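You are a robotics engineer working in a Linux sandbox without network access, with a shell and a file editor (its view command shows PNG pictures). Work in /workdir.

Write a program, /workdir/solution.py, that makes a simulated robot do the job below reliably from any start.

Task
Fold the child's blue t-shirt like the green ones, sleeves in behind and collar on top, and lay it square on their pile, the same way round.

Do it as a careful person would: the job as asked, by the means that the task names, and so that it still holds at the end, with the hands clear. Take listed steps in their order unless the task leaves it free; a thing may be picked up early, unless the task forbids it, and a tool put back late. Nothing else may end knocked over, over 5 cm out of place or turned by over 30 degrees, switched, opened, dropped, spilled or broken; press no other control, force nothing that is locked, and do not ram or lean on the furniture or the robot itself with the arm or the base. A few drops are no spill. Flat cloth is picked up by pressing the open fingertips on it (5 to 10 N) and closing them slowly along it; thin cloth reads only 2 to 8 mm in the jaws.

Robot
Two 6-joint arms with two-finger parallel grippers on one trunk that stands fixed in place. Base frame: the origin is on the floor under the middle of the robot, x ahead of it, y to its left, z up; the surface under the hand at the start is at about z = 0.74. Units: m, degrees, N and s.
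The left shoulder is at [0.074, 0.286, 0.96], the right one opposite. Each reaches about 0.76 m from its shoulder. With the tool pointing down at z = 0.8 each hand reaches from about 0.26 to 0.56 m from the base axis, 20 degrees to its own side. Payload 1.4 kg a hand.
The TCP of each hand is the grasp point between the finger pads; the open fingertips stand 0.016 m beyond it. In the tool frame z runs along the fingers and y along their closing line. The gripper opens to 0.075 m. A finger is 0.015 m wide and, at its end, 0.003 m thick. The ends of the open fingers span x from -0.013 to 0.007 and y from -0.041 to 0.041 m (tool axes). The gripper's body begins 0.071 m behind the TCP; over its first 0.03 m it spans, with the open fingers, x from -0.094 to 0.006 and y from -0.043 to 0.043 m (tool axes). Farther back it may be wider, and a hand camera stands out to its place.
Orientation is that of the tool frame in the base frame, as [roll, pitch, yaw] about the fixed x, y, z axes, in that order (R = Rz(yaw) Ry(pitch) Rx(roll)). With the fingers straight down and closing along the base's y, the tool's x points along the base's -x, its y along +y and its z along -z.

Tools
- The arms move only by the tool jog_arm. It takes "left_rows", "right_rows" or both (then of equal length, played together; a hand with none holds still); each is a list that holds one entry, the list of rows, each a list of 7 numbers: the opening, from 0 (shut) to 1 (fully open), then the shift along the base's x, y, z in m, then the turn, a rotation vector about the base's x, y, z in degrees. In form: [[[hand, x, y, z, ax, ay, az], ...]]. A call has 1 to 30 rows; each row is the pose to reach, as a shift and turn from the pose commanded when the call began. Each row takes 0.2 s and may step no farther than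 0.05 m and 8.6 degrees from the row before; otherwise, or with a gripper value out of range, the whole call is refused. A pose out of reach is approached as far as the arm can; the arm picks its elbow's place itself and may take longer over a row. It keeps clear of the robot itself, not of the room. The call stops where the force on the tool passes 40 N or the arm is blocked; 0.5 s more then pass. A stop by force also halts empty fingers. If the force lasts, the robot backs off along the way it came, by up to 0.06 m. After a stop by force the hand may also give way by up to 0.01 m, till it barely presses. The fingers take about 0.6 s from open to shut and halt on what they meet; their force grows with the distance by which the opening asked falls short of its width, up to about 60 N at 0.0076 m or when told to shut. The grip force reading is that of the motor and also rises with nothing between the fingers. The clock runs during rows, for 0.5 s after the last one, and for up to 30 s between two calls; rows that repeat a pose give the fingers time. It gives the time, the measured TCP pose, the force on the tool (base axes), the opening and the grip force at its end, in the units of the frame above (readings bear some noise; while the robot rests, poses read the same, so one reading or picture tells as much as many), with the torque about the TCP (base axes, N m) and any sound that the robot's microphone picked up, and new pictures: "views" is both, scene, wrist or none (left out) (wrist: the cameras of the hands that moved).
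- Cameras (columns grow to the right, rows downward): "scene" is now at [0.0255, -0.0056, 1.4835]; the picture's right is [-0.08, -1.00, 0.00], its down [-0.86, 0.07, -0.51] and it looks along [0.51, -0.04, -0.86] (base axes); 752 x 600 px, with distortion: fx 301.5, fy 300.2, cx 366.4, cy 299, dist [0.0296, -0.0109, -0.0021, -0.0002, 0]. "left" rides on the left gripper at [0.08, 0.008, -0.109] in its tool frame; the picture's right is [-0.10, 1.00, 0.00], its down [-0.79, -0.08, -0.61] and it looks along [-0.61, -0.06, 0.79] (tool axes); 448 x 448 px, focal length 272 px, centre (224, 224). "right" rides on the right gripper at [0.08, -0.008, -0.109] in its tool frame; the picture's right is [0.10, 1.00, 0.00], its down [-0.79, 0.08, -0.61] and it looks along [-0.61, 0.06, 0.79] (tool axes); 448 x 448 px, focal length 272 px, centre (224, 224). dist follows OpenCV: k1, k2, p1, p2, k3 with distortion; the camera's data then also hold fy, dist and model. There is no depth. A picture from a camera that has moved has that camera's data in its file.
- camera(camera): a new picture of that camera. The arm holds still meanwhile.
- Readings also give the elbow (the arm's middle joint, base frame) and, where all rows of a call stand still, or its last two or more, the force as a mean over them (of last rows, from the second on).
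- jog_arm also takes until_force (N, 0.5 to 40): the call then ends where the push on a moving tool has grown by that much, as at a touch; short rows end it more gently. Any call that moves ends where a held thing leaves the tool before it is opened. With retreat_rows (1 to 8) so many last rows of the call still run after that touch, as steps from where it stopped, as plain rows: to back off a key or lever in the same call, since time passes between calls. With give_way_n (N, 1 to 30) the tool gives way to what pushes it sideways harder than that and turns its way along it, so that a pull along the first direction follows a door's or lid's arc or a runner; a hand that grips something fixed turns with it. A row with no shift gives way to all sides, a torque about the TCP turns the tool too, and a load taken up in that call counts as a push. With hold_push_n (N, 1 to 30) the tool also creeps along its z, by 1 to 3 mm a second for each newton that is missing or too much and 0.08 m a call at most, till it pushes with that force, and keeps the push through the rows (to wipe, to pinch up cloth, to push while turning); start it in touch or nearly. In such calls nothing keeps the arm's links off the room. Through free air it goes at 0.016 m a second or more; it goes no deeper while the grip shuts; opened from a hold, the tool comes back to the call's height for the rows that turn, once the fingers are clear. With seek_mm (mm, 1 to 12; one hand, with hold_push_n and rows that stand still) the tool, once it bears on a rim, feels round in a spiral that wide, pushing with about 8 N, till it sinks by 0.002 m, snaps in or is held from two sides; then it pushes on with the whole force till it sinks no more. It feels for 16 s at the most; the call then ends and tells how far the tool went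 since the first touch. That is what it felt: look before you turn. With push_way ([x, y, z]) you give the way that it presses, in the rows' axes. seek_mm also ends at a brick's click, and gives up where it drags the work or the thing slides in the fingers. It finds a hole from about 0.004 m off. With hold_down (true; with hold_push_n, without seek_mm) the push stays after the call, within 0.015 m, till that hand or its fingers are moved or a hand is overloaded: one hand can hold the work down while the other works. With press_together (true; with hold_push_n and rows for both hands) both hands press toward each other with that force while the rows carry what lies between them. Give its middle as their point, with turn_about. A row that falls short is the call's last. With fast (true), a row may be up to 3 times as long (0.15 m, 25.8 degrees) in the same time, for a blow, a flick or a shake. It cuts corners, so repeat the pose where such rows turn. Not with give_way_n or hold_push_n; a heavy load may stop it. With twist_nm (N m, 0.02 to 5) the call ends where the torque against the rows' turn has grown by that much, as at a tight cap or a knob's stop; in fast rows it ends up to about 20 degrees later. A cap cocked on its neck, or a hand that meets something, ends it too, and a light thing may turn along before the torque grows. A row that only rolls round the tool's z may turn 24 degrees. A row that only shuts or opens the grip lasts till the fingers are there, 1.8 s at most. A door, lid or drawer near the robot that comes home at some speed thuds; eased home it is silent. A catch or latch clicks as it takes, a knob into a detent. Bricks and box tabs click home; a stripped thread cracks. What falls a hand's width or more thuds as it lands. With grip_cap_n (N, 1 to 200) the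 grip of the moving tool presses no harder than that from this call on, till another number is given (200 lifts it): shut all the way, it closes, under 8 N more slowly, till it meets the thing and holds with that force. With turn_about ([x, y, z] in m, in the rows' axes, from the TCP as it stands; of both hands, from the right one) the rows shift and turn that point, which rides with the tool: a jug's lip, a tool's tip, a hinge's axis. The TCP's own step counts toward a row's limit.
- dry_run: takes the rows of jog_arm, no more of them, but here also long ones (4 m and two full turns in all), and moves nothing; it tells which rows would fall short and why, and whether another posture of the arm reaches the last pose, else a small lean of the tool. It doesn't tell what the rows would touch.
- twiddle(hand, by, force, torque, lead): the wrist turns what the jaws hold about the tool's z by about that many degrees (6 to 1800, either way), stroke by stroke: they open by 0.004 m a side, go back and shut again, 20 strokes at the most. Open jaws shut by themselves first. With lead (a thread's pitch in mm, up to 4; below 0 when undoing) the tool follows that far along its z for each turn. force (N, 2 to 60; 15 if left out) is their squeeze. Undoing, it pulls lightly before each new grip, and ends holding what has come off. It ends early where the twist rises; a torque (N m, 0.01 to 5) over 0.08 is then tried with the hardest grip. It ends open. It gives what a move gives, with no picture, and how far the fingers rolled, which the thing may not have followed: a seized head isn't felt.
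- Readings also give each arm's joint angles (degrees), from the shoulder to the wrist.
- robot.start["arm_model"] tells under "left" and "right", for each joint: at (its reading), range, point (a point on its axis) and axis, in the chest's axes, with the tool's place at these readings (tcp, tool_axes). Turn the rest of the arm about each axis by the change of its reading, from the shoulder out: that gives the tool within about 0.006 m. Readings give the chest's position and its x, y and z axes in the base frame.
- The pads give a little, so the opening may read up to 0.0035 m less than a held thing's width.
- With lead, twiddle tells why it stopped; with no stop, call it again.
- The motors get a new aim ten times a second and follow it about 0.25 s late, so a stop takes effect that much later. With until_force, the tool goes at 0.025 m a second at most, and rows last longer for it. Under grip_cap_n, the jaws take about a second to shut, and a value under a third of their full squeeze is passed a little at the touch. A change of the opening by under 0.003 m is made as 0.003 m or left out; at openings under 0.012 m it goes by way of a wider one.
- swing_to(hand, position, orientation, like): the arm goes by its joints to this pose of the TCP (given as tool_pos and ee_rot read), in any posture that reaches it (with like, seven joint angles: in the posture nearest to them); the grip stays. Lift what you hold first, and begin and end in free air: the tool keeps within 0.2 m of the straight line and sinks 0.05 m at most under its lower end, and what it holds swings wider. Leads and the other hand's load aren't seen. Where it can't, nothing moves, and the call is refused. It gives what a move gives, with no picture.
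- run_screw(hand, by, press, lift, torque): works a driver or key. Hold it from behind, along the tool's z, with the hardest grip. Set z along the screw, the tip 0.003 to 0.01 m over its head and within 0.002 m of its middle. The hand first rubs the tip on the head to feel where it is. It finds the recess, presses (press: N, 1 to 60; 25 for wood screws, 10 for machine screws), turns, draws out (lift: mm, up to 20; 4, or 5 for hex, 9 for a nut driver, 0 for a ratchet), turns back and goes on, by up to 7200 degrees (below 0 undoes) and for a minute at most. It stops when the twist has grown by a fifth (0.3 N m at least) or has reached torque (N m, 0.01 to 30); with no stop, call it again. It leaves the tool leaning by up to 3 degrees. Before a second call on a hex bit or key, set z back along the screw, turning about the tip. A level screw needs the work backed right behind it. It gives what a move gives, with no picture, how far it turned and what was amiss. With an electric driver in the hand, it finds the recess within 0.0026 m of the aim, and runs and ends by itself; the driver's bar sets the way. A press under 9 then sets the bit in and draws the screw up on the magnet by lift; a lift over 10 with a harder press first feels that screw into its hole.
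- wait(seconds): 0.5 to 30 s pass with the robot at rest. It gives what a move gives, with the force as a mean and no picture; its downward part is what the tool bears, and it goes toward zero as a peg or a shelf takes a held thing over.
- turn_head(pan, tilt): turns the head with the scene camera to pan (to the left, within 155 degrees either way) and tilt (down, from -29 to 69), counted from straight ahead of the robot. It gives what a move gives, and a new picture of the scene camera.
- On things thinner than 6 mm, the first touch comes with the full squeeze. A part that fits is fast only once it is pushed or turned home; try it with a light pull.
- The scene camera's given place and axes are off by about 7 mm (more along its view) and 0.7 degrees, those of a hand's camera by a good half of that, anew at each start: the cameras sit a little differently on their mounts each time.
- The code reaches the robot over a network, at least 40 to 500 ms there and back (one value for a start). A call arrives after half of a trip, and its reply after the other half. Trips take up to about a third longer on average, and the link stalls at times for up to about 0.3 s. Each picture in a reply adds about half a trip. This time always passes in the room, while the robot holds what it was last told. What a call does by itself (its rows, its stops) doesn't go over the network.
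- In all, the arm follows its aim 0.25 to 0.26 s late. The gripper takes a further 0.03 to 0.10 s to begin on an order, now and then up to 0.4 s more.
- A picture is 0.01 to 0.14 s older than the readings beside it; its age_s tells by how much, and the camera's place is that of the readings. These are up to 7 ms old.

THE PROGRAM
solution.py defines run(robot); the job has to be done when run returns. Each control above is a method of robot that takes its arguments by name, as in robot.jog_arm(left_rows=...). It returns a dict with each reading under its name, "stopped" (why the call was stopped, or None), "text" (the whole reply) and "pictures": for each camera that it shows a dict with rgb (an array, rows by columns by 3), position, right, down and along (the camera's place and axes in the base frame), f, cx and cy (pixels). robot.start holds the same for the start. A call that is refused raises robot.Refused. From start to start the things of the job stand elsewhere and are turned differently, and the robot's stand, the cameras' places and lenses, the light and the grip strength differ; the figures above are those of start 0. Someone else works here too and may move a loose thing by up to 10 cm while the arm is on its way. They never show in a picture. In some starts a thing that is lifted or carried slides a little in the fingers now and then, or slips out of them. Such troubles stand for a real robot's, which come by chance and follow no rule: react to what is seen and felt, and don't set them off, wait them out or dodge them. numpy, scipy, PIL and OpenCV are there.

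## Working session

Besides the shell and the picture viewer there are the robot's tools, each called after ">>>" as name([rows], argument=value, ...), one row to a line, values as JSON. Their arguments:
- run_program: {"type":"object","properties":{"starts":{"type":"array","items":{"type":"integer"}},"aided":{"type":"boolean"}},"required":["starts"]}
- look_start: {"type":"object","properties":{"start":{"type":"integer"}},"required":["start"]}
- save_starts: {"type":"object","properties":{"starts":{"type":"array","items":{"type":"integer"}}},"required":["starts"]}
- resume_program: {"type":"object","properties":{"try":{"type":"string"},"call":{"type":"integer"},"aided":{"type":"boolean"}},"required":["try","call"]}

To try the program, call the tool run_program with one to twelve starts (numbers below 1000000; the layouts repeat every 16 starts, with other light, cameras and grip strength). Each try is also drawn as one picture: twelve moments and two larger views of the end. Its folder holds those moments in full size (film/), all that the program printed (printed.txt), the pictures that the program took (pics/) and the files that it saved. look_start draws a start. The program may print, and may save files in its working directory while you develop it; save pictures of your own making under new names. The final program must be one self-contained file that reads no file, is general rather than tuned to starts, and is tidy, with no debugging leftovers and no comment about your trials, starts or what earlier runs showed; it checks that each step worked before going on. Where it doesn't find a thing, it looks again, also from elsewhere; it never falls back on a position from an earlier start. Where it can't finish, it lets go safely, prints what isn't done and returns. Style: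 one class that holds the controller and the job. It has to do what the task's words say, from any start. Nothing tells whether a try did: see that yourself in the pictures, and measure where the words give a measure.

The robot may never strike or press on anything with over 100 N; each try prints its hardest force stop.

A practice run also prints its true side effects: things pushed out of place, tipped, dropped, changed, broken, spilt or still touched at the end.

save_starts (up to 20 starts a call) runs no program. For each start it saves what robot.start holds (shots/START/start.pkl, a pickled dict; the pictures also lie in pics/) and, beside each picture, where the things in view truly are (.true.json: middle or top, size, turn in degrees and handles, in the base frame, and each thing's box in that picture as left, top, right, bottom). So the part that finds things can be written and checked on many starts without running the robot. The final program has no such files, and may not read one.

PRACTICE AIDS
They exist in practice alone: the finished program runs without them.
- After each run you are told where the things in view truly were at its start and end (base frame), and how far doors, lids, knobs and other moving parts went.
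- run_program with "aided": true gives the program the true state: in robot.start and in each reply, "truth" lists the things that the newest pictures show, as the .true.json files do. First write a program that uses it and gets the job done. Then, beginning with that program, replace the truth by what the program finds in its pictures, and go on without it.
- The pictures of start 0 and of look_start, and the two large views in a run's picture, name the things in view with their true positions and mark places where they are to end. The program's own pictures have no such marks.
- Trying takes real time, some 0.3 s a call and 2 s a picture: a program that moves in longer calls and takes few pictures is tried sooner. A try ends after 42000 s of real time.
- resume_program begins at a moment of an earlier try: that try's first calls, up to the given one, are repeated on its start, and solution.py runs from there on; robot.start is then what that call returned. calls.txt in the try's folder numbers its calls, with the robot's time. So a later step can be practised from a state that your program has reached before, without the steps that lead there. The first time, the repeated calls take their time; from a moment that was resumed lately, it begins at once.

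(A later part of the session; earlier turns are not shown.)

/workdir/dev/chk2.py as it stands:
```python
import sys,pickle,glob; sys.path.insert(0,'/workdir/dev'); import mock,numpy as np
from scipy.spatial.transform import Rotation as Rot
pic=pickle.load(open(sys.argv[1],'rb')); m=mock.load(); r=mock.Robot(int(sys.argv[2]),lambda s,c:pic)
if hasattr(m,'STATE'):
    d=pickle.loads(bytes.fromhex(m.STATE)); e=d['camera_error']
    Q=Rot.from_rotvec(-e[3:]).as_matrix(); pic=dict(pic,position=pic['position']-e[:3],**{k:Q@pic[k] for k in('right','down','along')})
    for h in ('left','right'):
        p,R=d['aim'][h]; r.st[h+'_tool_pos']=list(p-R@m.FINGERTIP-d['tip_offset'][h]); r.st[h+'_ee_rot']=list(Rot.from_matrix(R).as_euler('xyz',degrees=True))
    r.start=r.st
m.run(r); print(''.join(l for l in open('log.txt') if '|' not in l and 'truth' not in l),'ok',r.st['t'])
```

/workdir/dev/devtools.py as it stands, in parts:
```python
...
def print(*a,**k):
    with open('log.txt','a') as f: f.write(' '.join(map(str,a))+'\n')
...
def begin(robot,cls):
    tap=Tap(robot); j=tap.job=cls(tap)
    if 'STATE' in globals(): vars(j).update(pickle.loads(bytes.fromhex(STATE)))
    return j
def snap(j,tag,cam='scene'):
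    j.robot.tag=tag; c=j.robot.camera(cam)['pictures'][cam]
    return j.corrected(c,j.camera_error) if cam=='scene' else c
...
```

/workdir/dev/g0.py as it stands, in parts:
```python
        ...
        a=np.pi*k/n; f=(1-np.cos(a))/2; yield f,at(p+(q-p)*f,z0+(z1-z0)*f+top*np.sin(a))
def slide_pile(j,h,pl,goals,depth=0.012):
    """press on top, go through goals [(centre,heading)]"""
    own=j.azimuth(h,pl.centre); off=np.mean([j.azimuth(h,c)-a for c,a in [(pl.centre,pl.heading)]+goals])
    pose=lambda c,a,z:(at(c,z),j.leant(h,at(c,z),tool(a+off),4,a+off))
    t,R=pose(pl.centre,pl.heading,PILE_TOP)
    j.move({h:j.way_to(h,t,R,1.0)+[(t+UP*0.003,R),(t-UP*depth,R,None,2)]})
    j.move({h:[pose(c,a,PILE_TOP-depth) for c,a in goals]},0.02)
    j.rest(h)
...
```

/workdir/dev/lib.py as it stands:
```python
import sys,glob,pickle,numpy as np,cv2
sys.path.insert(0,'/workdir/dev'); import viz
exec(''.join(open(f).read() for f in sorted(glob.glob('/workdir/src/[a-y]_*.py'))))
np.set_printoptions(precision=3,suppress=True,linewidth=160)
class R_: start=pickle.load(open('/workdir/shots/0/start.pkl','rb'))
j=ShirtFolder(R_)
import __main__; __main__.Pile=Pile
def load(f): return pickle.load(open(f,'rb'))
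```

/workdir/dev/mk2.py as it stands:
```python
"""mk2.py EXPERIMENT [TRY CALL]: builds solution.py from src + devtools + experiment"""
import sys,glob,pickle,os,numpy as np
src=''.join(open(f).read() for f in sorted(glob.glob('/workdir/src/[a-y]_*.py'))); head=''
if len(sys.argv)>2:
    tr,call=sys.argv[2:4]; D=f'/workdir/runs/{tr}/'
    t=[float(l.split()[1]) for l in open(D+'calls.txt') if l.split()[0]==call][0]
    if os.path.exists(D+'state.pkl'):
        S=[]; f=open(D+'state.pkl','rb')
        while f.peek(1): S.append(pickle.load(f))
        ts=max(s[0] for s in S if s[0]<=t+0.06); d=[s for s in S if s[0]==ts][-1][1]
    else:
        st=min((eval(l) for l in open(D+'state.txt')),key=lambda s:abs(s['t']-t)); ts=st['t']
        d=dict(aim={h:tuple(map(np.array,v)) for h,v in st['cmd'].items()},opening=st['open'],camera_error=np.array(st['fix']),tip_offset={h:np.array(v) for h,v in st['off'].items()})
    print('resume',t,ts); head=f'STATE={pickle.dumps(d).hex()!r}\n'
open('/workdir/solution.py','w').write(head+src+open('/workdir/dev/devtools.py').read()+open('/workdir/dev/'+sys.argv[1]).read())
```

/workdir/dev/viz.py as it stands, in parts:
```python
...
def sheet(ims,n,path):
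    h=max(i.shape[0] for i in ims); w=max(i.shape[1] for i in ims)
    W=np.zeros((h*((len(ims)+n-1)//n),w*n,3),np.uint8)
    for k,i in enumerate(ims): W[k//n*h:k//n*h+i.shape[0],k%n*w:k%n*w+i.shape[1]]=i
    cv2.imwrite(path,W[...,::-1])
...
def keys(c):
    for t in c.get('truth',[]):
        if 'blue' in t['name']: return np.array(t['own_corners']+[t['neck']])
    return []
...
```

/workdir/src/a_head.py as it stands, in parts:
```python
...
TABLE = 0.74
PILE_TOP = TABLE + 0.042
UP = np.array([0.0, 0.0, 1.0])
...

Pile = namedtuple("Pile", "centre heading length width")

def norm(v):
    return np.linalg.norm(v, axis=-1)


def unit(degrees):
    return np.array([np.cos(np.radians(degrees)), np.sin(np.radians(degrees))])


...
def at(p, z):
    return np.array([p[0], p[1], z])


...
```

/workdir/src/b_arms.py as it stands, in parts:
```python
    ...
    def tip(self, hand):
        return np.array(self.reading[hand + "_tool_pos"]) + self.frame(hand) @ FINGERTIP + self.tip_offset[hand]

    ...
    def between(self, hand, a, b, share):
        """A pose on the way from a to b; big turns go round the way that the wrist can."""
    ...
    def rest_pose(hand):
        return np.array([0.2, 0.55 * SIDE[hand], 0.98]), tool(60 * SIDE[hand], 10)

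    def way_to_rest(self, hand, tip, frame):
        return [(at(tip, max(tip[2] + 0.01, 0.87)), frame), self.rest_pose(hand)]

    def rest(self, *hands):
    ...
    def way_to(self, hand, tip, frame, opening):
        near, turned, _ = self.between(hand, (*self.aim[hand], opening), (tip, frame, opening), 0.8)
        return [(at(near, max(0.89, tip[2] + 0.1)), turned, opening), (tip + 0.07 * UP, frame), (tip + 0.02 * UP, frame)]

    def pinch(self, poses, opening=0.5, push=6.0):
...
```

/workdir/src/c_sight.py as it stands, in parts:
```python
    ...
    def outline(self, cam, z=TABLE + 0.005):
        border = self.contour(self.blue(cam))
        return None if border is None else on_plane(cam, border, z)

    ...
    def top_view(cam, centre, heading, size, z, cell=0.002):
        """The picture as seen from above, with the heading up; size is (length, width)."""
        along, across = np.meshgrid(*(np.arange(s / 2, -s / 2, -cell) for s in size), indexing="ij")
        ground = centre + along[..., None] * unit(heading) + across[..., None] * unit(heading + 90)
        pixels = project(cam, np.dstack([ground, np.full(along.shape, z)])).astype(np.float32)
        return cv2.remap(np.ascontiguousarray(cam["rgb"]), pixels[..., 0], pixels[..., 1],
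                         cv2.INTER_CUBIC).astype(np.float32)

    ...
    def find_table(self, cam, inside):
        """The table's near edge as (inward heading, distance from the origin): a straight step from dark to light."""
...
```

View /workdir/tmp/r.png

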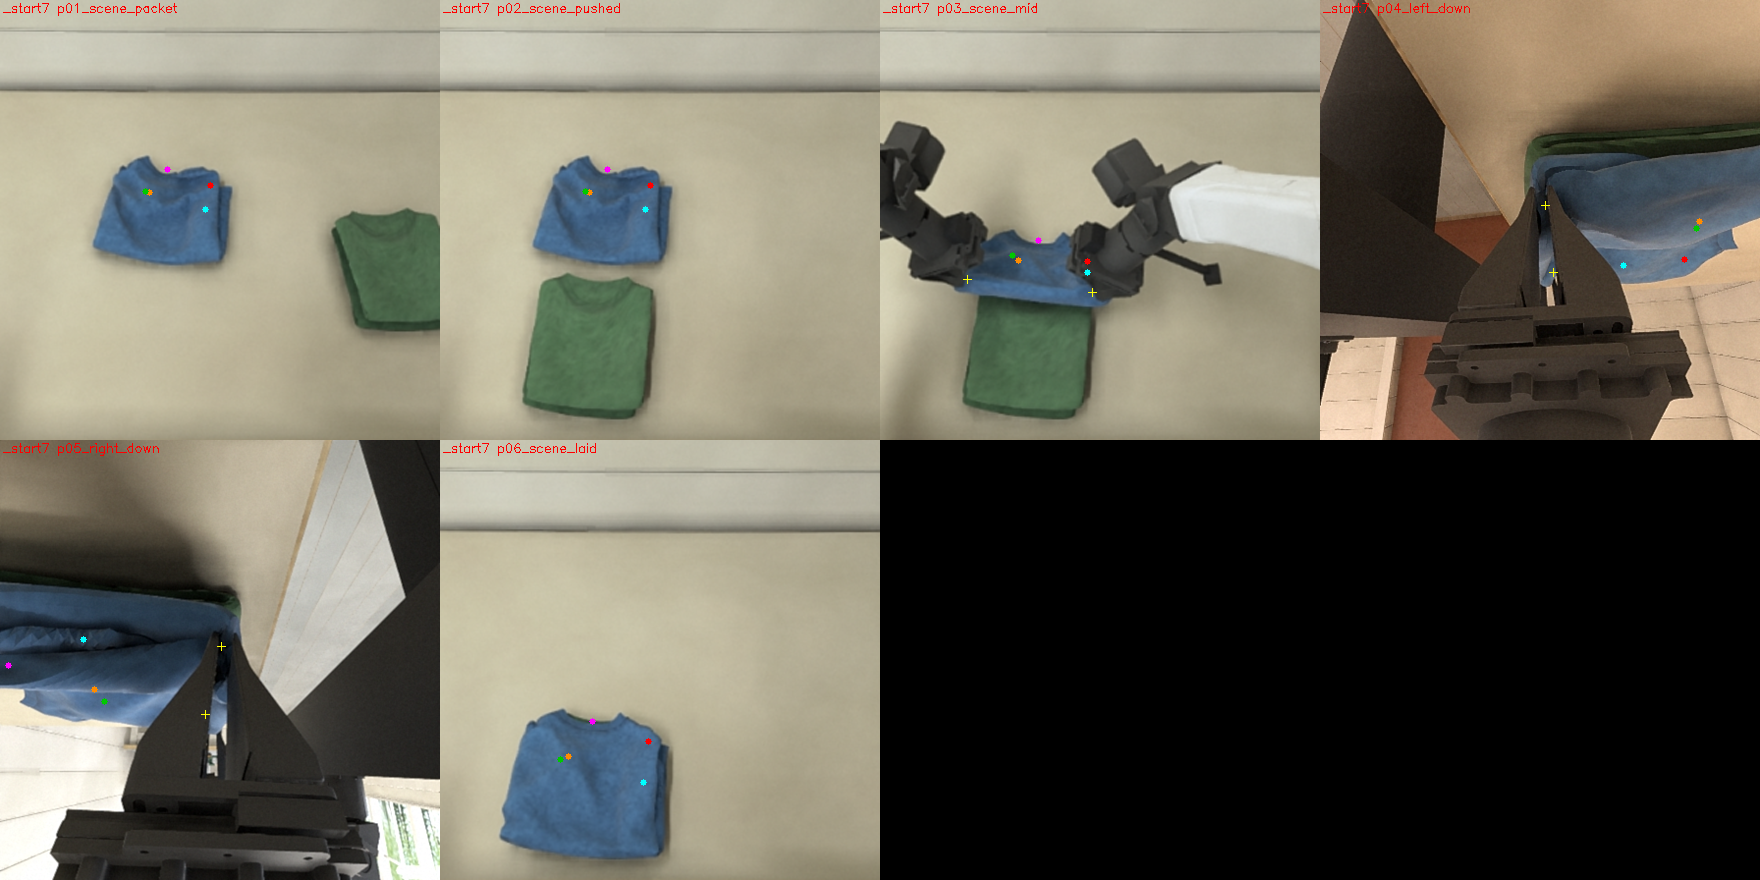

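```bash
cd /workdir && tail -2 runs/031_start7/calls.txt; tail -1 runs/031_start7/log.txt
python3 - <<'E'
p='src/b_arms.py'; s=open(p).read()
s=s.replace('''        return [(at(tip, max(tip[2] + 0.01, 0.87)), frame), self.rest_pose(hand)]
''','''        high = max(tip[2] + 0.01, 0.87)
        middle, turned, _ = self.between(hand, (at(tip, high), frame, 0), (*self.rest_pose(hand), 0), 0.5)
        middle[0] = max(middle[0], 0.32)
        return [(at(tip, high), frame), (middle, turned), self.rest_pose(hand)]
''')
s=s.replace('''        return [(at(near, max(0.89, tip[2] + 0.1)), turned, opening), (tip + 0.07 * UP, frame), (tip + 0.02 * UP, frame)]
''','''        middle, halfway, _ = self.between(hand, (*self.aim[hand], opening), (tip, frame, opening), 0.45)
        high = max(0.89, tip[2] + 0.1)
        return [(np.maximum(middle, [0.32, -1, high]), halfway, opening), (np.maximum(near, [0.28, -1, high]), turned),
                (tip + 0.07 * UP, frame), (tip + 0.02 * UP, frame)]
''')
open(p,'w').write(s)
p='dev/g0.py'; s=open(p).read()
s=s.replace("t,R=pose(pl.centre,pl.heading,PILE_TOP)","t,R=pose(pl.centre,pl.heading,PILE_TOP+up)").replace("depth=0.012):","depth=0.012,up=0):").replace("(t+UP*0.003,R),(t-UP*depth,R,None,2)","(t+UP*0.003,R),(t-UP*(depth+up),R,None,2)")
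open(p,'w').write(s)
E
cat dev/g0.py > dev/g3.py; cat >> dev/g3.py <<'E'
def run(robot):
    j=begin(robot,ShirtFolder)
    pl=Pile(np.array([0.345,0.056]),-5,0.229,0.189)
    slide_pile(j,'right',pl,[(np.array([0.41,-0.15]),0),(np.array([0.477,-0.355]),3.5)],0.008,0.02)
    snap(j,'back'); print(j.robot.blue)
E
python3 dev/mk2.py g3.py 031_start7 105 && python3 dev/chk2.py /workdir/runs/030_start7/p07_scene_packet.pkl 7
```

```text
104 236.1 s jog_arm
105 236.3 s camera
{'name': 'blue t-shirt', 'centre': [0.316, 0.054, 0.793], 'corners': [[0.391, -0.067, 0.771], [0.43, 0.152, 0.787], [0.237, 0.174, 0.794], [0.214, -0.044, 0.795]], 'top_z': 0.822, 'own_corners': [[0.388, -0.033, 0.789], [0.363, 0.088, 0.791], [0.354, 0.098, 0.8], [0.319, -0.023, 0.794]], 'lies_open': 0.33, 'neck': [0.428, 0.055, 0.783]}
resume 236.3 236.1
{'name': 'blue t-shirt', 'centre': [0.592, 0.036, 0.755], 'corners': [[0.657, -0.087, 0.752], [0.708, 0.122, 0.756], [0.517, 0.161, 0.756], [0.487, -0.057, 0.764]], 'top_z': 0.784, 'own_corners': [[0.659, -0.045, 0.744], [0.637, 0.068, 0.749], [0.632, 0.075, 0.758], [0.593, -0.035, 0.753]], 'lies_open': 0.31, 'neck': [0.7, 0.035, 0.742]}
 ok 13.5
```

>>> resume_program(try="031_start7", call=105, aided=true)

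```text
start 7: the program ran to its end; ended at 250 s after 4 calls; force stops 0; side effects: none; picture: runs/032_start7/film.png
truly, at the start (base frame, m): blue t-shirt middle [0.445, -0.035, 0.766], its own corners (two of the hem, then the upper outer ends) [[0.462, -0.044, 0.741], [0.435, 0.018, 0.741], [0.417, 0.056, 0.745], [0.503, -0.116, 0.741]], the middle of its top edge [0.458, 0.079, 0.741], 24% lying open; folded green t-shirt middle [0.48, -0.357, 0.771], turned -86.0 degrees; folded green t-shirt middle [0.481, -0.352, 0.75], turned -89.0 degrees
truly, at the end (base frame, m): blue t-shirt middle [0.44, -0.338, 0.793], its own corners (two of the hem, then the upper outer ends) [[0.522, -0.415, 0.789], [0.482, -0.297, 0.791], [0.472, -0.288, 0.795], [0.452, -0.414, 0.794]], the middle of its top edge [0.553, -0.328, 0.783], 33% lying open; folded green t-shirt middle [0.467, -0.329, 0.75], turned -90.0 degrees
```

```bash
cd /workdir; cat runs/032*/log.txt; python3 dev/viz.py 2 700 'runs/031_start7/p06*' 'runs/032_start7/p01*'
```

```text
slide_pile<run t=241.1 w=13 |r [0.345 0.059 0.79 ] e[ 0  3 16] F[-2 -3  5] w74.9
slide_pile<run t=246.2 w=95 |r [ 0.472 -0.342  0.788] e[-5 13 14] F[-8  4  5] w74.9
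rest<slide_pile t=249.9 w=116 |r [ 0.198 -0.551  0.98 ] e[-2 -1  0] F[-1  4 -3] w74.9
   pic1 truth [[0.522, -0.415, 0.789], [0.482, -0.297, 0.791], [0.472, -0.288, 0.795], [0.452, -0.414, 0.794], [0.553, -0.328, 0.783]] 0.33 0.821
{'name': 'blue t-shirt', 'centre': [0.44, -0.338, 0.793], 'corners': [[0.349, -0.446, 0.789], [0.529, -0.448, 0.769], [0.542, -0.228, 0.79], [0.349, -0.228, 0.799]], 'top_z': 0.821, 'own_corners': [[0.522, -0.415, 0.789], [0.482, -0.297, 0.791], [0.472, -0.288, 0.795], [0.452, -0.414, 0.794]], 'lies_open': 0.33, 'neck': [0.553, -0.328, 0.783]}
```

View /workdir/runs/032_start7/film.png

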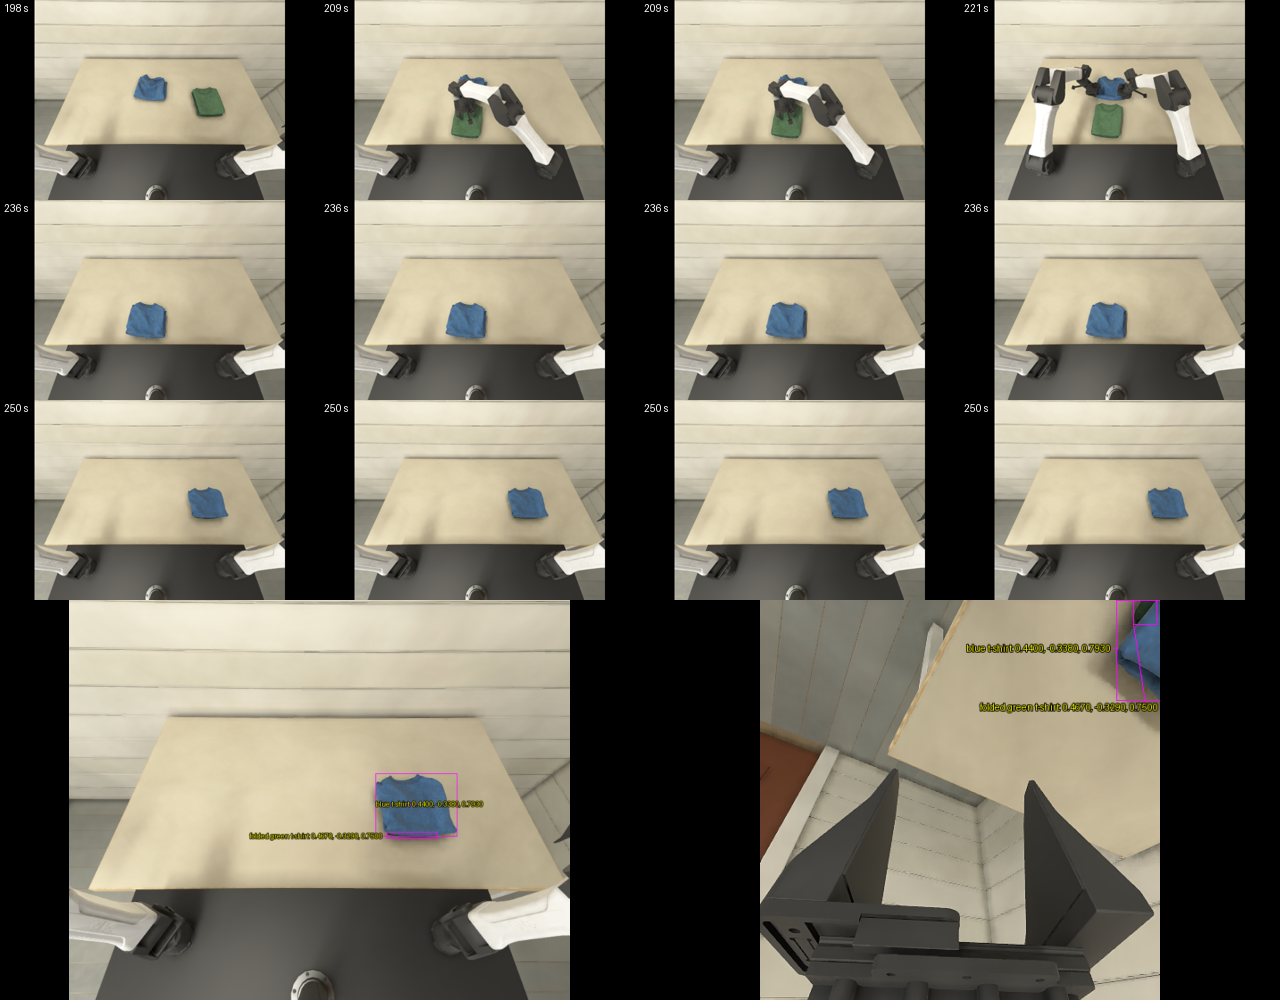

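```bash
cd /workdir && grep -h -E "lane|ITER|FLAT" runs/007_start{0,2,3,4,6,7,8,9,10,11,12,14}/log.txt | cut -c1-60 | tr '\n' ' ' | sed 's/lane/\nlane/g' | sed 's/\[np[^I]*//g'; python3 dev/viz.py 8 240 'top:runs/007_*/p*laid[01].pkl'
```

```text
lane 0 fling ITER 0 ends ITER 1 (0, 3) ITER 2 (0, 1) ITER 3 (0, 1) ITER 4 (0, 3) 
lane 2 drag ITER 0 ends ITER 1 (0, 1) ITER 2 (0, 1) ITER 3 (0, 1) ITER 4 (0, 1) 
lane 3 away ITER 0 ends ITER 1 (0, 1) ITER 2 (0, 1) ITER 3 (0, 1) ITER 4 (0, 1) 
lane 4 fling ITER 0 ends ITER 1 ('far', []) [False, False, False, False] [array([0.28 ITER 2 (0, 1) ITER 3 (0, 1) ITER 4 (0, 1) 
lane 6 drag ITER 0 ends ITER 1 ('far', [0]) ITER 2 (0, 1) ITER 3 (0, 1) ITER 4 (0, 1) 
lane 7 away ITER 0 ends ITER 1 (0, 1) ITER 2 (0, 1) ITER 3 (0, 1) ITER 4 (0, 1) 
lane 8 fling ITER 0 ends ITER 1 (0, 2) ITER 2 ('far', [2]) ITER 3 (0, 2) ITER 4 (0, 3) 
lane 9 drag ITER 0 ends ITER 1 (0, 1) ITER 2 (0, 1) ITER 3 (0, 1) ITER 4 (0, 1) 
lane 10 fling ITER 0 ends ITER 1 (0, 2) ITER 2 ('far', [2]) ITER 3 (0, 1) ITER 4 (2, 3) 
lane 11 away ITER 0 ends ITER 1 (0, 1) ITER 2 ('far', [1]) ITER 3 (1, 3) ITER 4 (1, 3) 
lane 12 fling ITER 0 ends ITER 1 (0, 2) ITER 2 (0, 3) ITER 3 ('far', [0]) ITER 4 (0, 3) 
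lane 14 drag ITER 0 ends ITER 1 (0, 3) ITER 2 ('far', [3]) ITER 3 (2, 3) ITER 4 (0, 1) 
```

View /workdir/tmp/r.png

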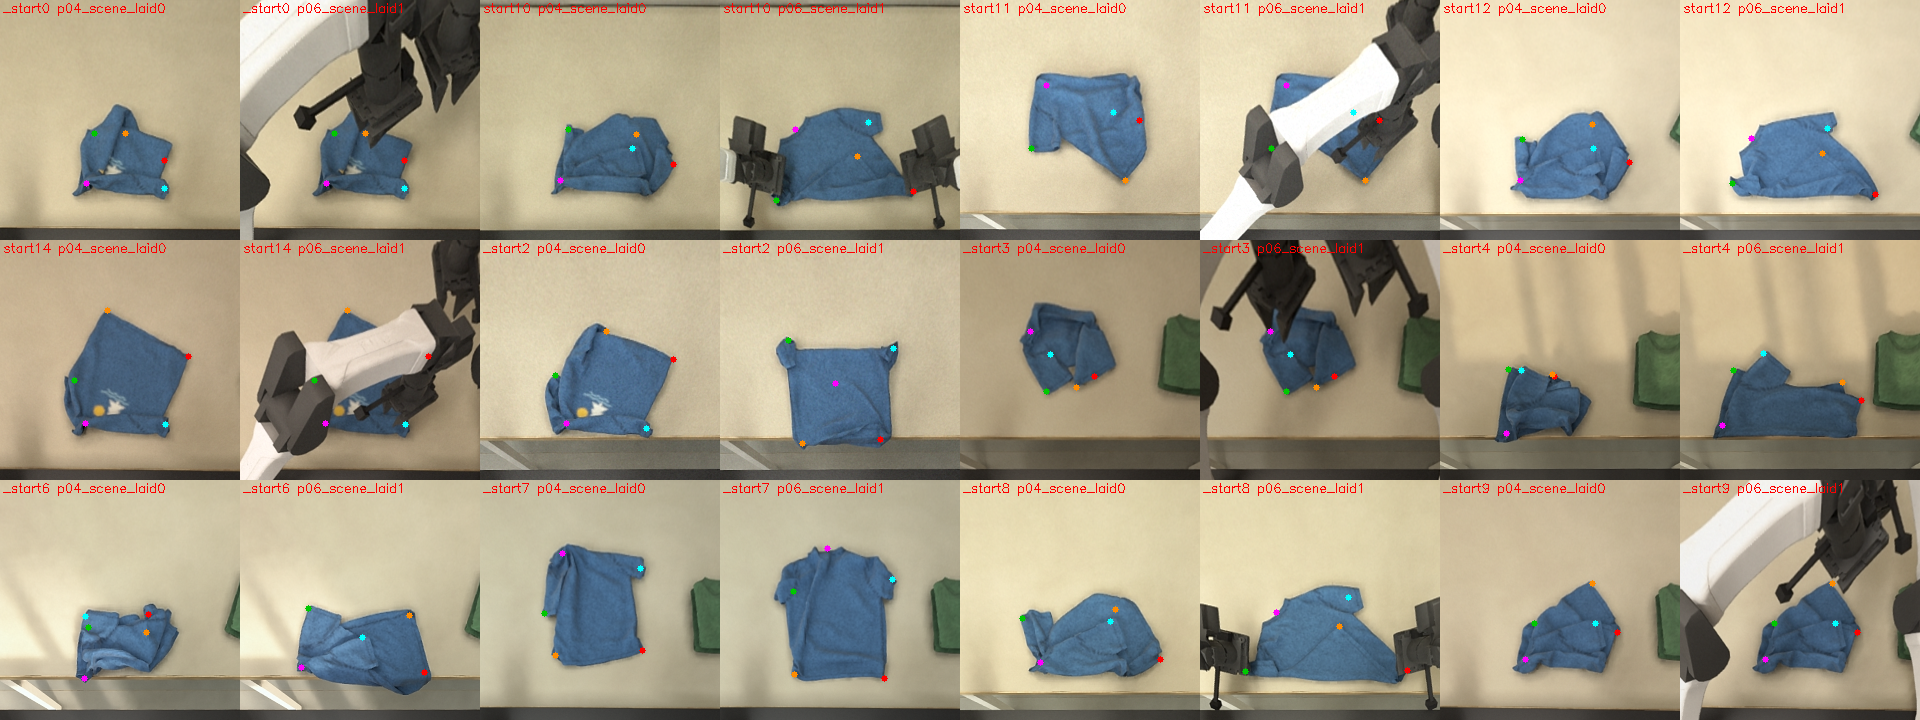

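```bash
cd /workdir && cat dev/e14.py dev/e15.py; ls runs/01[789]_start7/*.pkl runs/02[01]_start7/*.pkl | cut -d/ -f2- | tr '\n' ' '; python3 dev/viz.py 7 270 'runs/018_start7/p*scene*.pkl' 'runs/019_start7/p*scene*.pkl' 'runs/020_start7/p*scene*.pkl'
```

```text
def run(robot):
    b=resumed(robot,CAL7); yc=0.04
    P={'left':np.array([0.288,0.152]),'right':np.array([0.280,-0.102])}
    pinchN(b,{h:(P[h]+[0.003,0],ori(0,0,-90*SIDE[h])) for h in BASE},opening=0.5,push=6)
    for h in BASE: b.pic(h,'pinched')
    if min(b.width(h) for h in BASE)<0.0008: return
    d=0.25
    both2(b,'lift',yc,d,[(0.30,0.80,5),(0.40,1.0,30),(0.36,1.19,50)])
    d=taut2(b,yc,d,(0.36,1.19,50))
    both2(b,'set',yc,d,[(0.36,1.19,50)]); b.pic('scene','taut')
    both2(b,'away',yc,d,[(0.26,1.19,50),(0.26,1.14,45),(0.42,0.99,30),(0.56,0.86,30),(0.66,0.785,45),(0.69,0.765,50)])
    for h in BASE: b.pic(h,'down')
    both2(b,'release',yc,d,[(0.69,0.768,50,0.2,2),(0.73,0.765,60),(0.72,0.82,60),(0.6,0.9,45)])
    b.path('park',**{h:[b.parkpose(h)] for h in BASE}); b.resync()
    b.pic('scene','laid')
def run(robot):
    b=restore(robot)
    P={'left':np.array([0.408,0.236]),'right':np.array([0.402,-0.118])}
    pinchN(b,{h:(P[h],ori(0,0)) for h in BASE},opening=0.5,push=6)
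    for h in BASE: b.pic(h,'pinched')
    if min(b.width(h) for h in BASE)<0.0008: return
    yc=0.068; d=0.37
    def go(tag,d,z,x=0.40): b.path(tag,**{h:[(np.array([x,yc+SIDE[h]*d/2,z]),ori(0,0))] for h in BASE},speed=0.025)
    go('up',d,0.758); b.pic('scene','up')
    d=0.40
    while d<0.5:
        d+=0.02; go('wider',d,0.758); m=b.tip('left')[1]-b.tip('right')[1]; print('   gap',round(d,3),round(m,3)); b.pic('scene','wide')
        if d-m>0.008: break
    go('down',m,0.748)
    w=b.release('left','right',opening=0.4); b.path('release',**{h:w[h]+[b.parkpose(h)] for h in w}); b.resync()
    b.pic('scene','laid')
017_start7/p01_left_pinched.pkl 017_start7/p02_right_pinched.pkl 017_start7/p03_scene_taut.pkl 017_start7/p04_left_down.pkl 017_start7/p05_right_down.pkl 017_start7/p06_scene_laid.pkl 018_start7/p01_left_pinched.pkl 018_start7/p02_right_pinched.pkl 018_start7/p03_scene_taut.pkl 018_start7/p04_left_down.pkl 018_start7/p05_right_down.pkl 018_start7/p06_scene_laid.pkl 019_start7/p01_left_pinched.pkl 019_start7/p02_right_pinched.pkl 019_start7/p03_scene_taut.pkl 019_start7/p04_left_down.pkl 019_start7/p05_right_down.pkl 019_start7/p06_scene_laid.pkl 020_start7/p01_left_pinched.pkl 020_start7/p02_right_pinched.pkl 020_start7/p03_scene_up.pkl 020_start7/p04_scene_wide.pkl 020_start7/p05_scene_wide.pkl 020_start7/p06_scene_wide.pkl 020_start7/p07_scene_wide.pkl 020_start7/p08_scene_laid.pkl 021_start7/p01_scene_flat.pkl 021_start7/p02_scene_sleeve.pkl 021_start7/p03_scene_side.pkl 021_start7/p04_scene_sleeve.pkl 
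```

View /workdir/tmp/r.png

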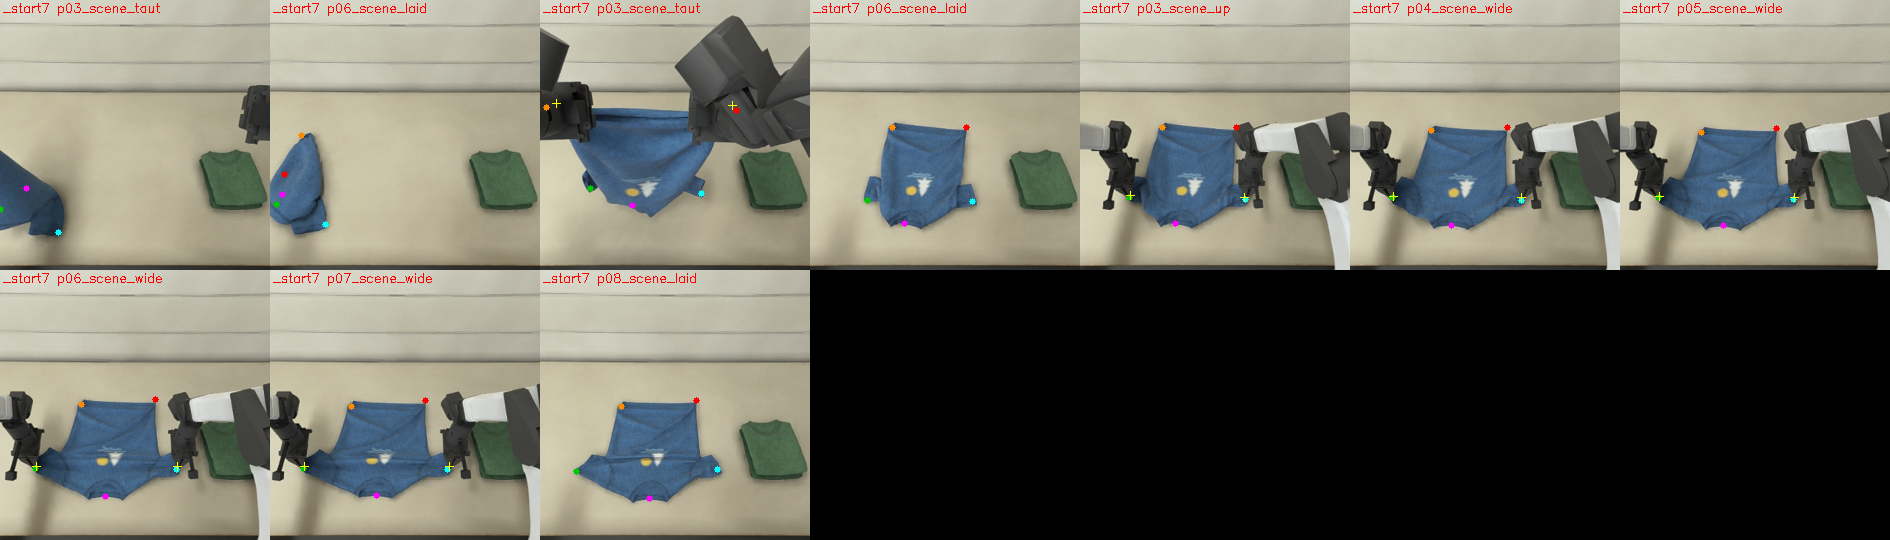

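```bash
cd /workdir && cat > src/d_fit.py <<'E'
    # ---------------------------------------------------------------- reading the shirt's outline

    @staticmethod
    def resample(outline, count):
        ring = np.r_[outline, outline[:1]]
        walked = np.r_[0, np.cumsum(norm(np.diff(ring, axis=0)))]
        marks = np.linspace(0, walked[-1], count, endpoint=False)
        return np.c_[np.interp(marks, walked, ring[:, 0]), np.interp(marks, walked, ring[:, 1])]

    @staticmethod
    def distance_field(polygon, cell=0.004, reach=0.6):
        """A function that tells how far points (complex numbers) lie outside the polygon; negative inside."""
        origin, size = polygon.mean(axis=0) - reach, int(2 * reach / cell)
        corners = np.round((polygon - origin) / cell * 16).astype(np.int32)
        mask = cv2.fillPoly(np.zeros((size, size), np.uint8), [corners], 1, shift=4)
        field = (cv2.distanceTransform(1 - mask, cv2.DIST_L2, 5) - cv2.distanceTransform(mask, cv2.DIST_L2, 5)
                 + mask) * np.float32(cell)
        shift = np.complex64(complex(*(origin - cell / 2)))

        def distance(points):
            index = (points - shift) * np.float32(1 / cell)
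            return field[np.clip(index.imag, 0, size - 1).astype(np.int32),
                         np.clip(index.real, 0, size - 1).astype(np.int32)]
        return distance

    def explain(self, outline, folds):
        """Ways in which the pattern, folded so many times, could give the outline: costs and landmarks, best first.

        A guess holds the pattern's place, turn and shrinking, and each fold's direction and offset from the hull.
        """
        middle = outline.mean(axis=0)
        rim = (self.resample(outline - middle, 60) @ [1, 1j]).astype(np.complex64)
        in_pattern, in_outline = self.distance_field(PATTERN), self.distance_field(outline - middle)
        marks = (PATTERN @ [1, 1j]).astype(np.complex64)
        directions = np.exp(1j * np.radians(np.arange(360)))
        support = (((outline - middle) @ [1, 1j])[:, None] / directions).real.max(axis=0).astype(np.float32)

        def judge(x):
            place, spin = x[:, :1] + 1j * x[:, 1:2], np.exp(1j * x[:, 2:3])
            long, wide = 1 - np.abs(x[:, 3:4]), 1 - np.abs(x[:, 4:5])
            lines = [(np.exp(1j * x[:, k:k + 1]), x[:, k + 1:k + 2] + support[
                np.round(np.degrees(x[:, k:k + 1])).astype(int) % 360]) for k in range(5, 5 + 2 * folds, 2)]

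            def outside(points, lines):
                if not lines:
                    local = (points - place) * spin.conj()
                    return in_pattern(local.real / long + 1j * (local.imag / wide))
                normal, offset = lines[-1]
                beyond = (points * normal.conj()).real - offset
                return np.maximum(beyond, np.minimum(outside(points, lines[:-1]),
                                                     outside(points - 2 * beyond * normal, lines[:-1])))

            found = place + spin * (marks.real * long + 1j * (marks.imag * wide))
            for normal, offset in lines:
                found = found - 2 * np.maximum((found * normal.conj()).real - offset, 0) * normal
            cost = (np.log1p((outside(rim, lines) / 0.008) ** 2).mean(axis=1)
                    + 0.3 * np.log1p((np.maximum(in_outline(found), 0) / 0.01) ** 2).mean(axis=1)
                    + 0.1 * ((x[:, 3] / 0.08) ** 2 + (x[:, 4] / 0.14) ** 2) + FOLD_COST * folds)
            return cost, found

        random = np.random.default_rng(0)
        count = (1500, 6000, 14000, 14000)[folds]
        hull = cv2.convexHull(outline.astype(np.float32))[:, 0] @ [1, 1j]
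        sides = np.roll(hull, -1) - hull
        x = np.zeros((count, 5 + 2 * folds), np.float32)
        x[:, :2] = random.normal(0, 0.06 if folds else 0.02, (count, 2))
        x[:, 2] = random.uniform(0, 2 * np.pi, count)
        x[:, 5::2] = random.choice(np.angle(sides / 1j), (count, folds), p=np.abs(sides) / np.abs(sides).sum())
        spread = np.array([0.02, 0.02, 0.12, 0.03, 0.04] + [0.08, 0.005] * folds, np.float32)
        cost = judge(x)[0]
        for keep, rounds, size in ((count // 4, 8, 1.2), (count // 12, 25, 0.8), (200, 60, 0.5), (60, 120, 0.2)):
            best = np.argsort(cost)[:keep]
            x, cost = x[best], cost[best]
            for _ in range(rounds):
                step = random.standard_normal(x.shape, np.float32) * (random.random(x.shape) < 0.5)
                trial = x + step * spread * np.float32(size)
                new = judge(trial)[0]
                x[new < cost], cost = trial[new < cost], np.minimum(new, cost)
        cost, found = judge(x[np.argsort(cost)])
        return cost, np.dstack([found.real, found.imag]) + middle

E
python3 - <<'E'
p='/workdir/src/a_head.py'; s=open(p).read()
s=s.replace('''Pile = namedtuple''','''# The shirt lying flat, as (toward the hem, across). One half: neck point, sleeve top, sleeve bottom, armpit, hem corner.
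HALF_PATTERN = np.array([[-0.21, 0.05], [-0.122, 0.236], [-0.038, 0.197], [-0.045, 0.152], [0.213, 0.15]])
PATTERN = np.r_[HALF_PATTERN, HALF_PATTERN[::-1] * [1, -1], [[-0.195, 0]]]
NECK, SLEEVE, CUFF, ARMPIT, HEM = ([k, 9 - k] for k in range(5))
FOLD_COST = 0.12

Pile = namedtuple''')
open(p,'w').write(s)
E
cat > dev/states.py <<'E'
import glob,pickle,numpy as np,viz
def states(pat):
    out=[];seen=[]
    for f in sorted(sum((glob.glob(p) for p in pat.split()),[])):
        c=pickle.load(open(f,'rb')); K=viz.keys(c)
        if len(K)==0 or 'tips' not in c or min(abs(t[1]) for t in c['tips'].values())<0.45 or K[:,2].min()<0.73: continue
        if any(np.abs(K-k).max()<0.01 for k in seen): continue
        seen.append(K); out.append((f,c,K))
    return out
E
cat > dev/fit1.py <<'E'
exec(open('/workdir/dev/lib.py').read()); from states import states; import time
S=states(sys.argv[1]); print(len(S)); ims=[]
for f,c,K in S[int(sys.argv[2]):int(sys.argv[3])]:
    O=j.outline(c); t=time.time(); R=[j.explain(O,k) for k in range(4)]; k=int(np.argmin([r[0][0] for r in R])); M=R[k][1][0]
    m=O.mean(0); im,px=viz.top(c,res=0.0022,xr=(m[0]-.26,m[0]+.26),yr=(m[1]-.3,m[1]+.3)); im=im.copy()
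    for p,col in zip(K,viz.COL): cv2.circle(im,px(p),3,col,-1)
    cv2.polylines(im,[np.array([px(p) for p in M])],True,(255,255,255),1)
    for i in HEM: cv2.circle(im,px(M[i]),7,(255,0,0),1)
    for i in SLEEVE: cv2.circle(im,px(M[i]),7,(0,200,0),1)
    cv2.putText(im,' '.join(f'{r[0][0]:.2f}' for r in R)+f' {time.time()-t:.1f}s',(3,12),0,.42,(0,0,0),1); cv2.putText(im,f[5:-4].replace('_start',' ').replace('_scene',''),(3,230),0,.4,(0,0,0),1); ims.append(im)
viz.sheet(ims,7,'/workdir/tmp/r.png')
E
time python3 dev/fit1.py 'runs/00[567]_*/p*scene*laid*.pkl' 0 35
```

```text
30
real	0m39.713s
user	0m34.210s
sys	0m3.834s
```

View /workdir/tmp/r.png

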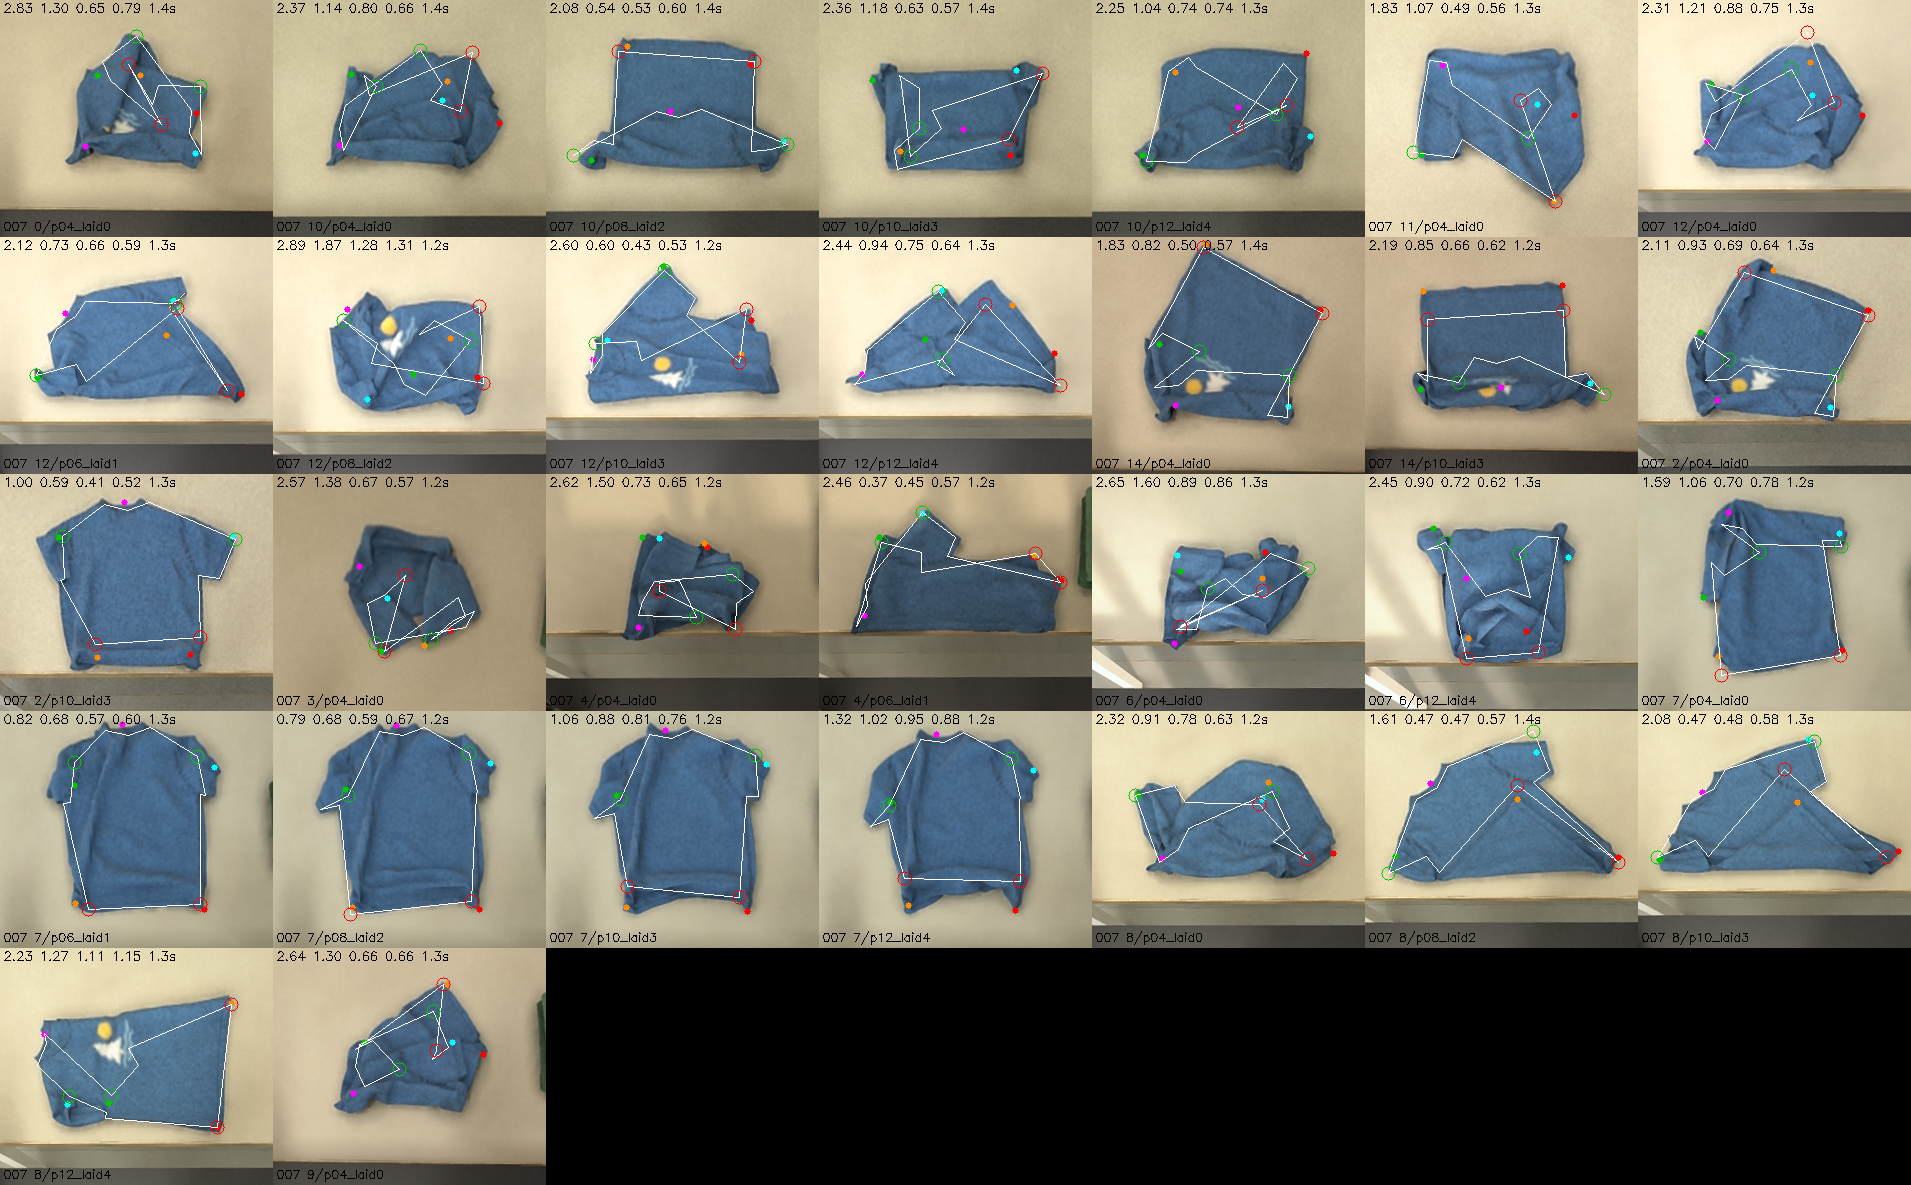

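```bash
cd /workdir && grep -h -E "gap|STOP" runs/01[789]_start7/log.txt | cut -c1-200; cat > dev/t1.py <<'E'
exec(open('/workdir/dev/lib.py').read())
F=sorted(glob.glob('/workdir/runs/007_*/p01*'))+[sorted(glob.glob(f'/workdir/runs/004_start{s}/p*scene*'))[0] for s in (1,5,13)]
ims=[]
for f in F:
    c=load(f); O=j.outline(c); inside=O.mean(0); hd,d=j.find_table(c,inside); cell=0.005
    centre=inside-unit(hd)*0.26; view=j.top_view(c,centre,hd,(0.4,1.0),TABLE,cell); level=np.log(view.mean(2)+10)
    step=np.clip(level[:-3]-level[3:],-.25,.25).mean(1); depth=centre@unit(hd)+0.2-(np.arange(len(step))+1.5)*cell
    pk=[(round(float(depth[i]),3),round(float(step[i]),2)) for i in range(1,len(step)-1) if step[i]>=step[i-1] and step[i]>step[i+1] and step[i]>0.04]
    print(f.split('/')[-2],hd,round(d,3),pk)
    ims.append(cv2.resize(np.ascontiguousarray(c['rgb']),None,fx=.5,fy=.5,interpolation=cv2.INTER_AREA))
viz.sheet(ims,5,'/workdir/tmp/r.png')
E
python3 dev/t1.py
```

```text
   gap 0.23 0.241
   gap 0.26 0.26
   gap 0.29 0.274
   gap 0.32 0.285
   gap 0.25 0.257
   gap 0.28 0.285
   gap 0.31 0.314
   gap 0.34 0.344
   gap 0.37 0.374
   gap 0.4 0.403
   gap 0.43 0.433
   gap 0.46 0.465
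   gap 0.49 0.495
   gap 0.52 0.525
   gap 0.55 0.552
   gap 0.25 0.258
   gap 0.28 0.284
   gap 0.31 0.302
   gap 0.34 0.314Traceback (most recent call last):
  File "/workdir/dev/t1.py", line 2, in <module>
    F=sorted(glob.glob('/workdir/runs/007_*/p01*'))+[sorted(glob.glob(f'/workdir/runs/004_start{s}/p*scene*'))[0] for s in (1,5,13)]
                                                     ~~~~~~~~~~~~~~~~~~~~~~~~~~~~~~~~~~~~~~~~~~~~~~~~~~~~~~~~~^^^
IndexError: list index out of range
```

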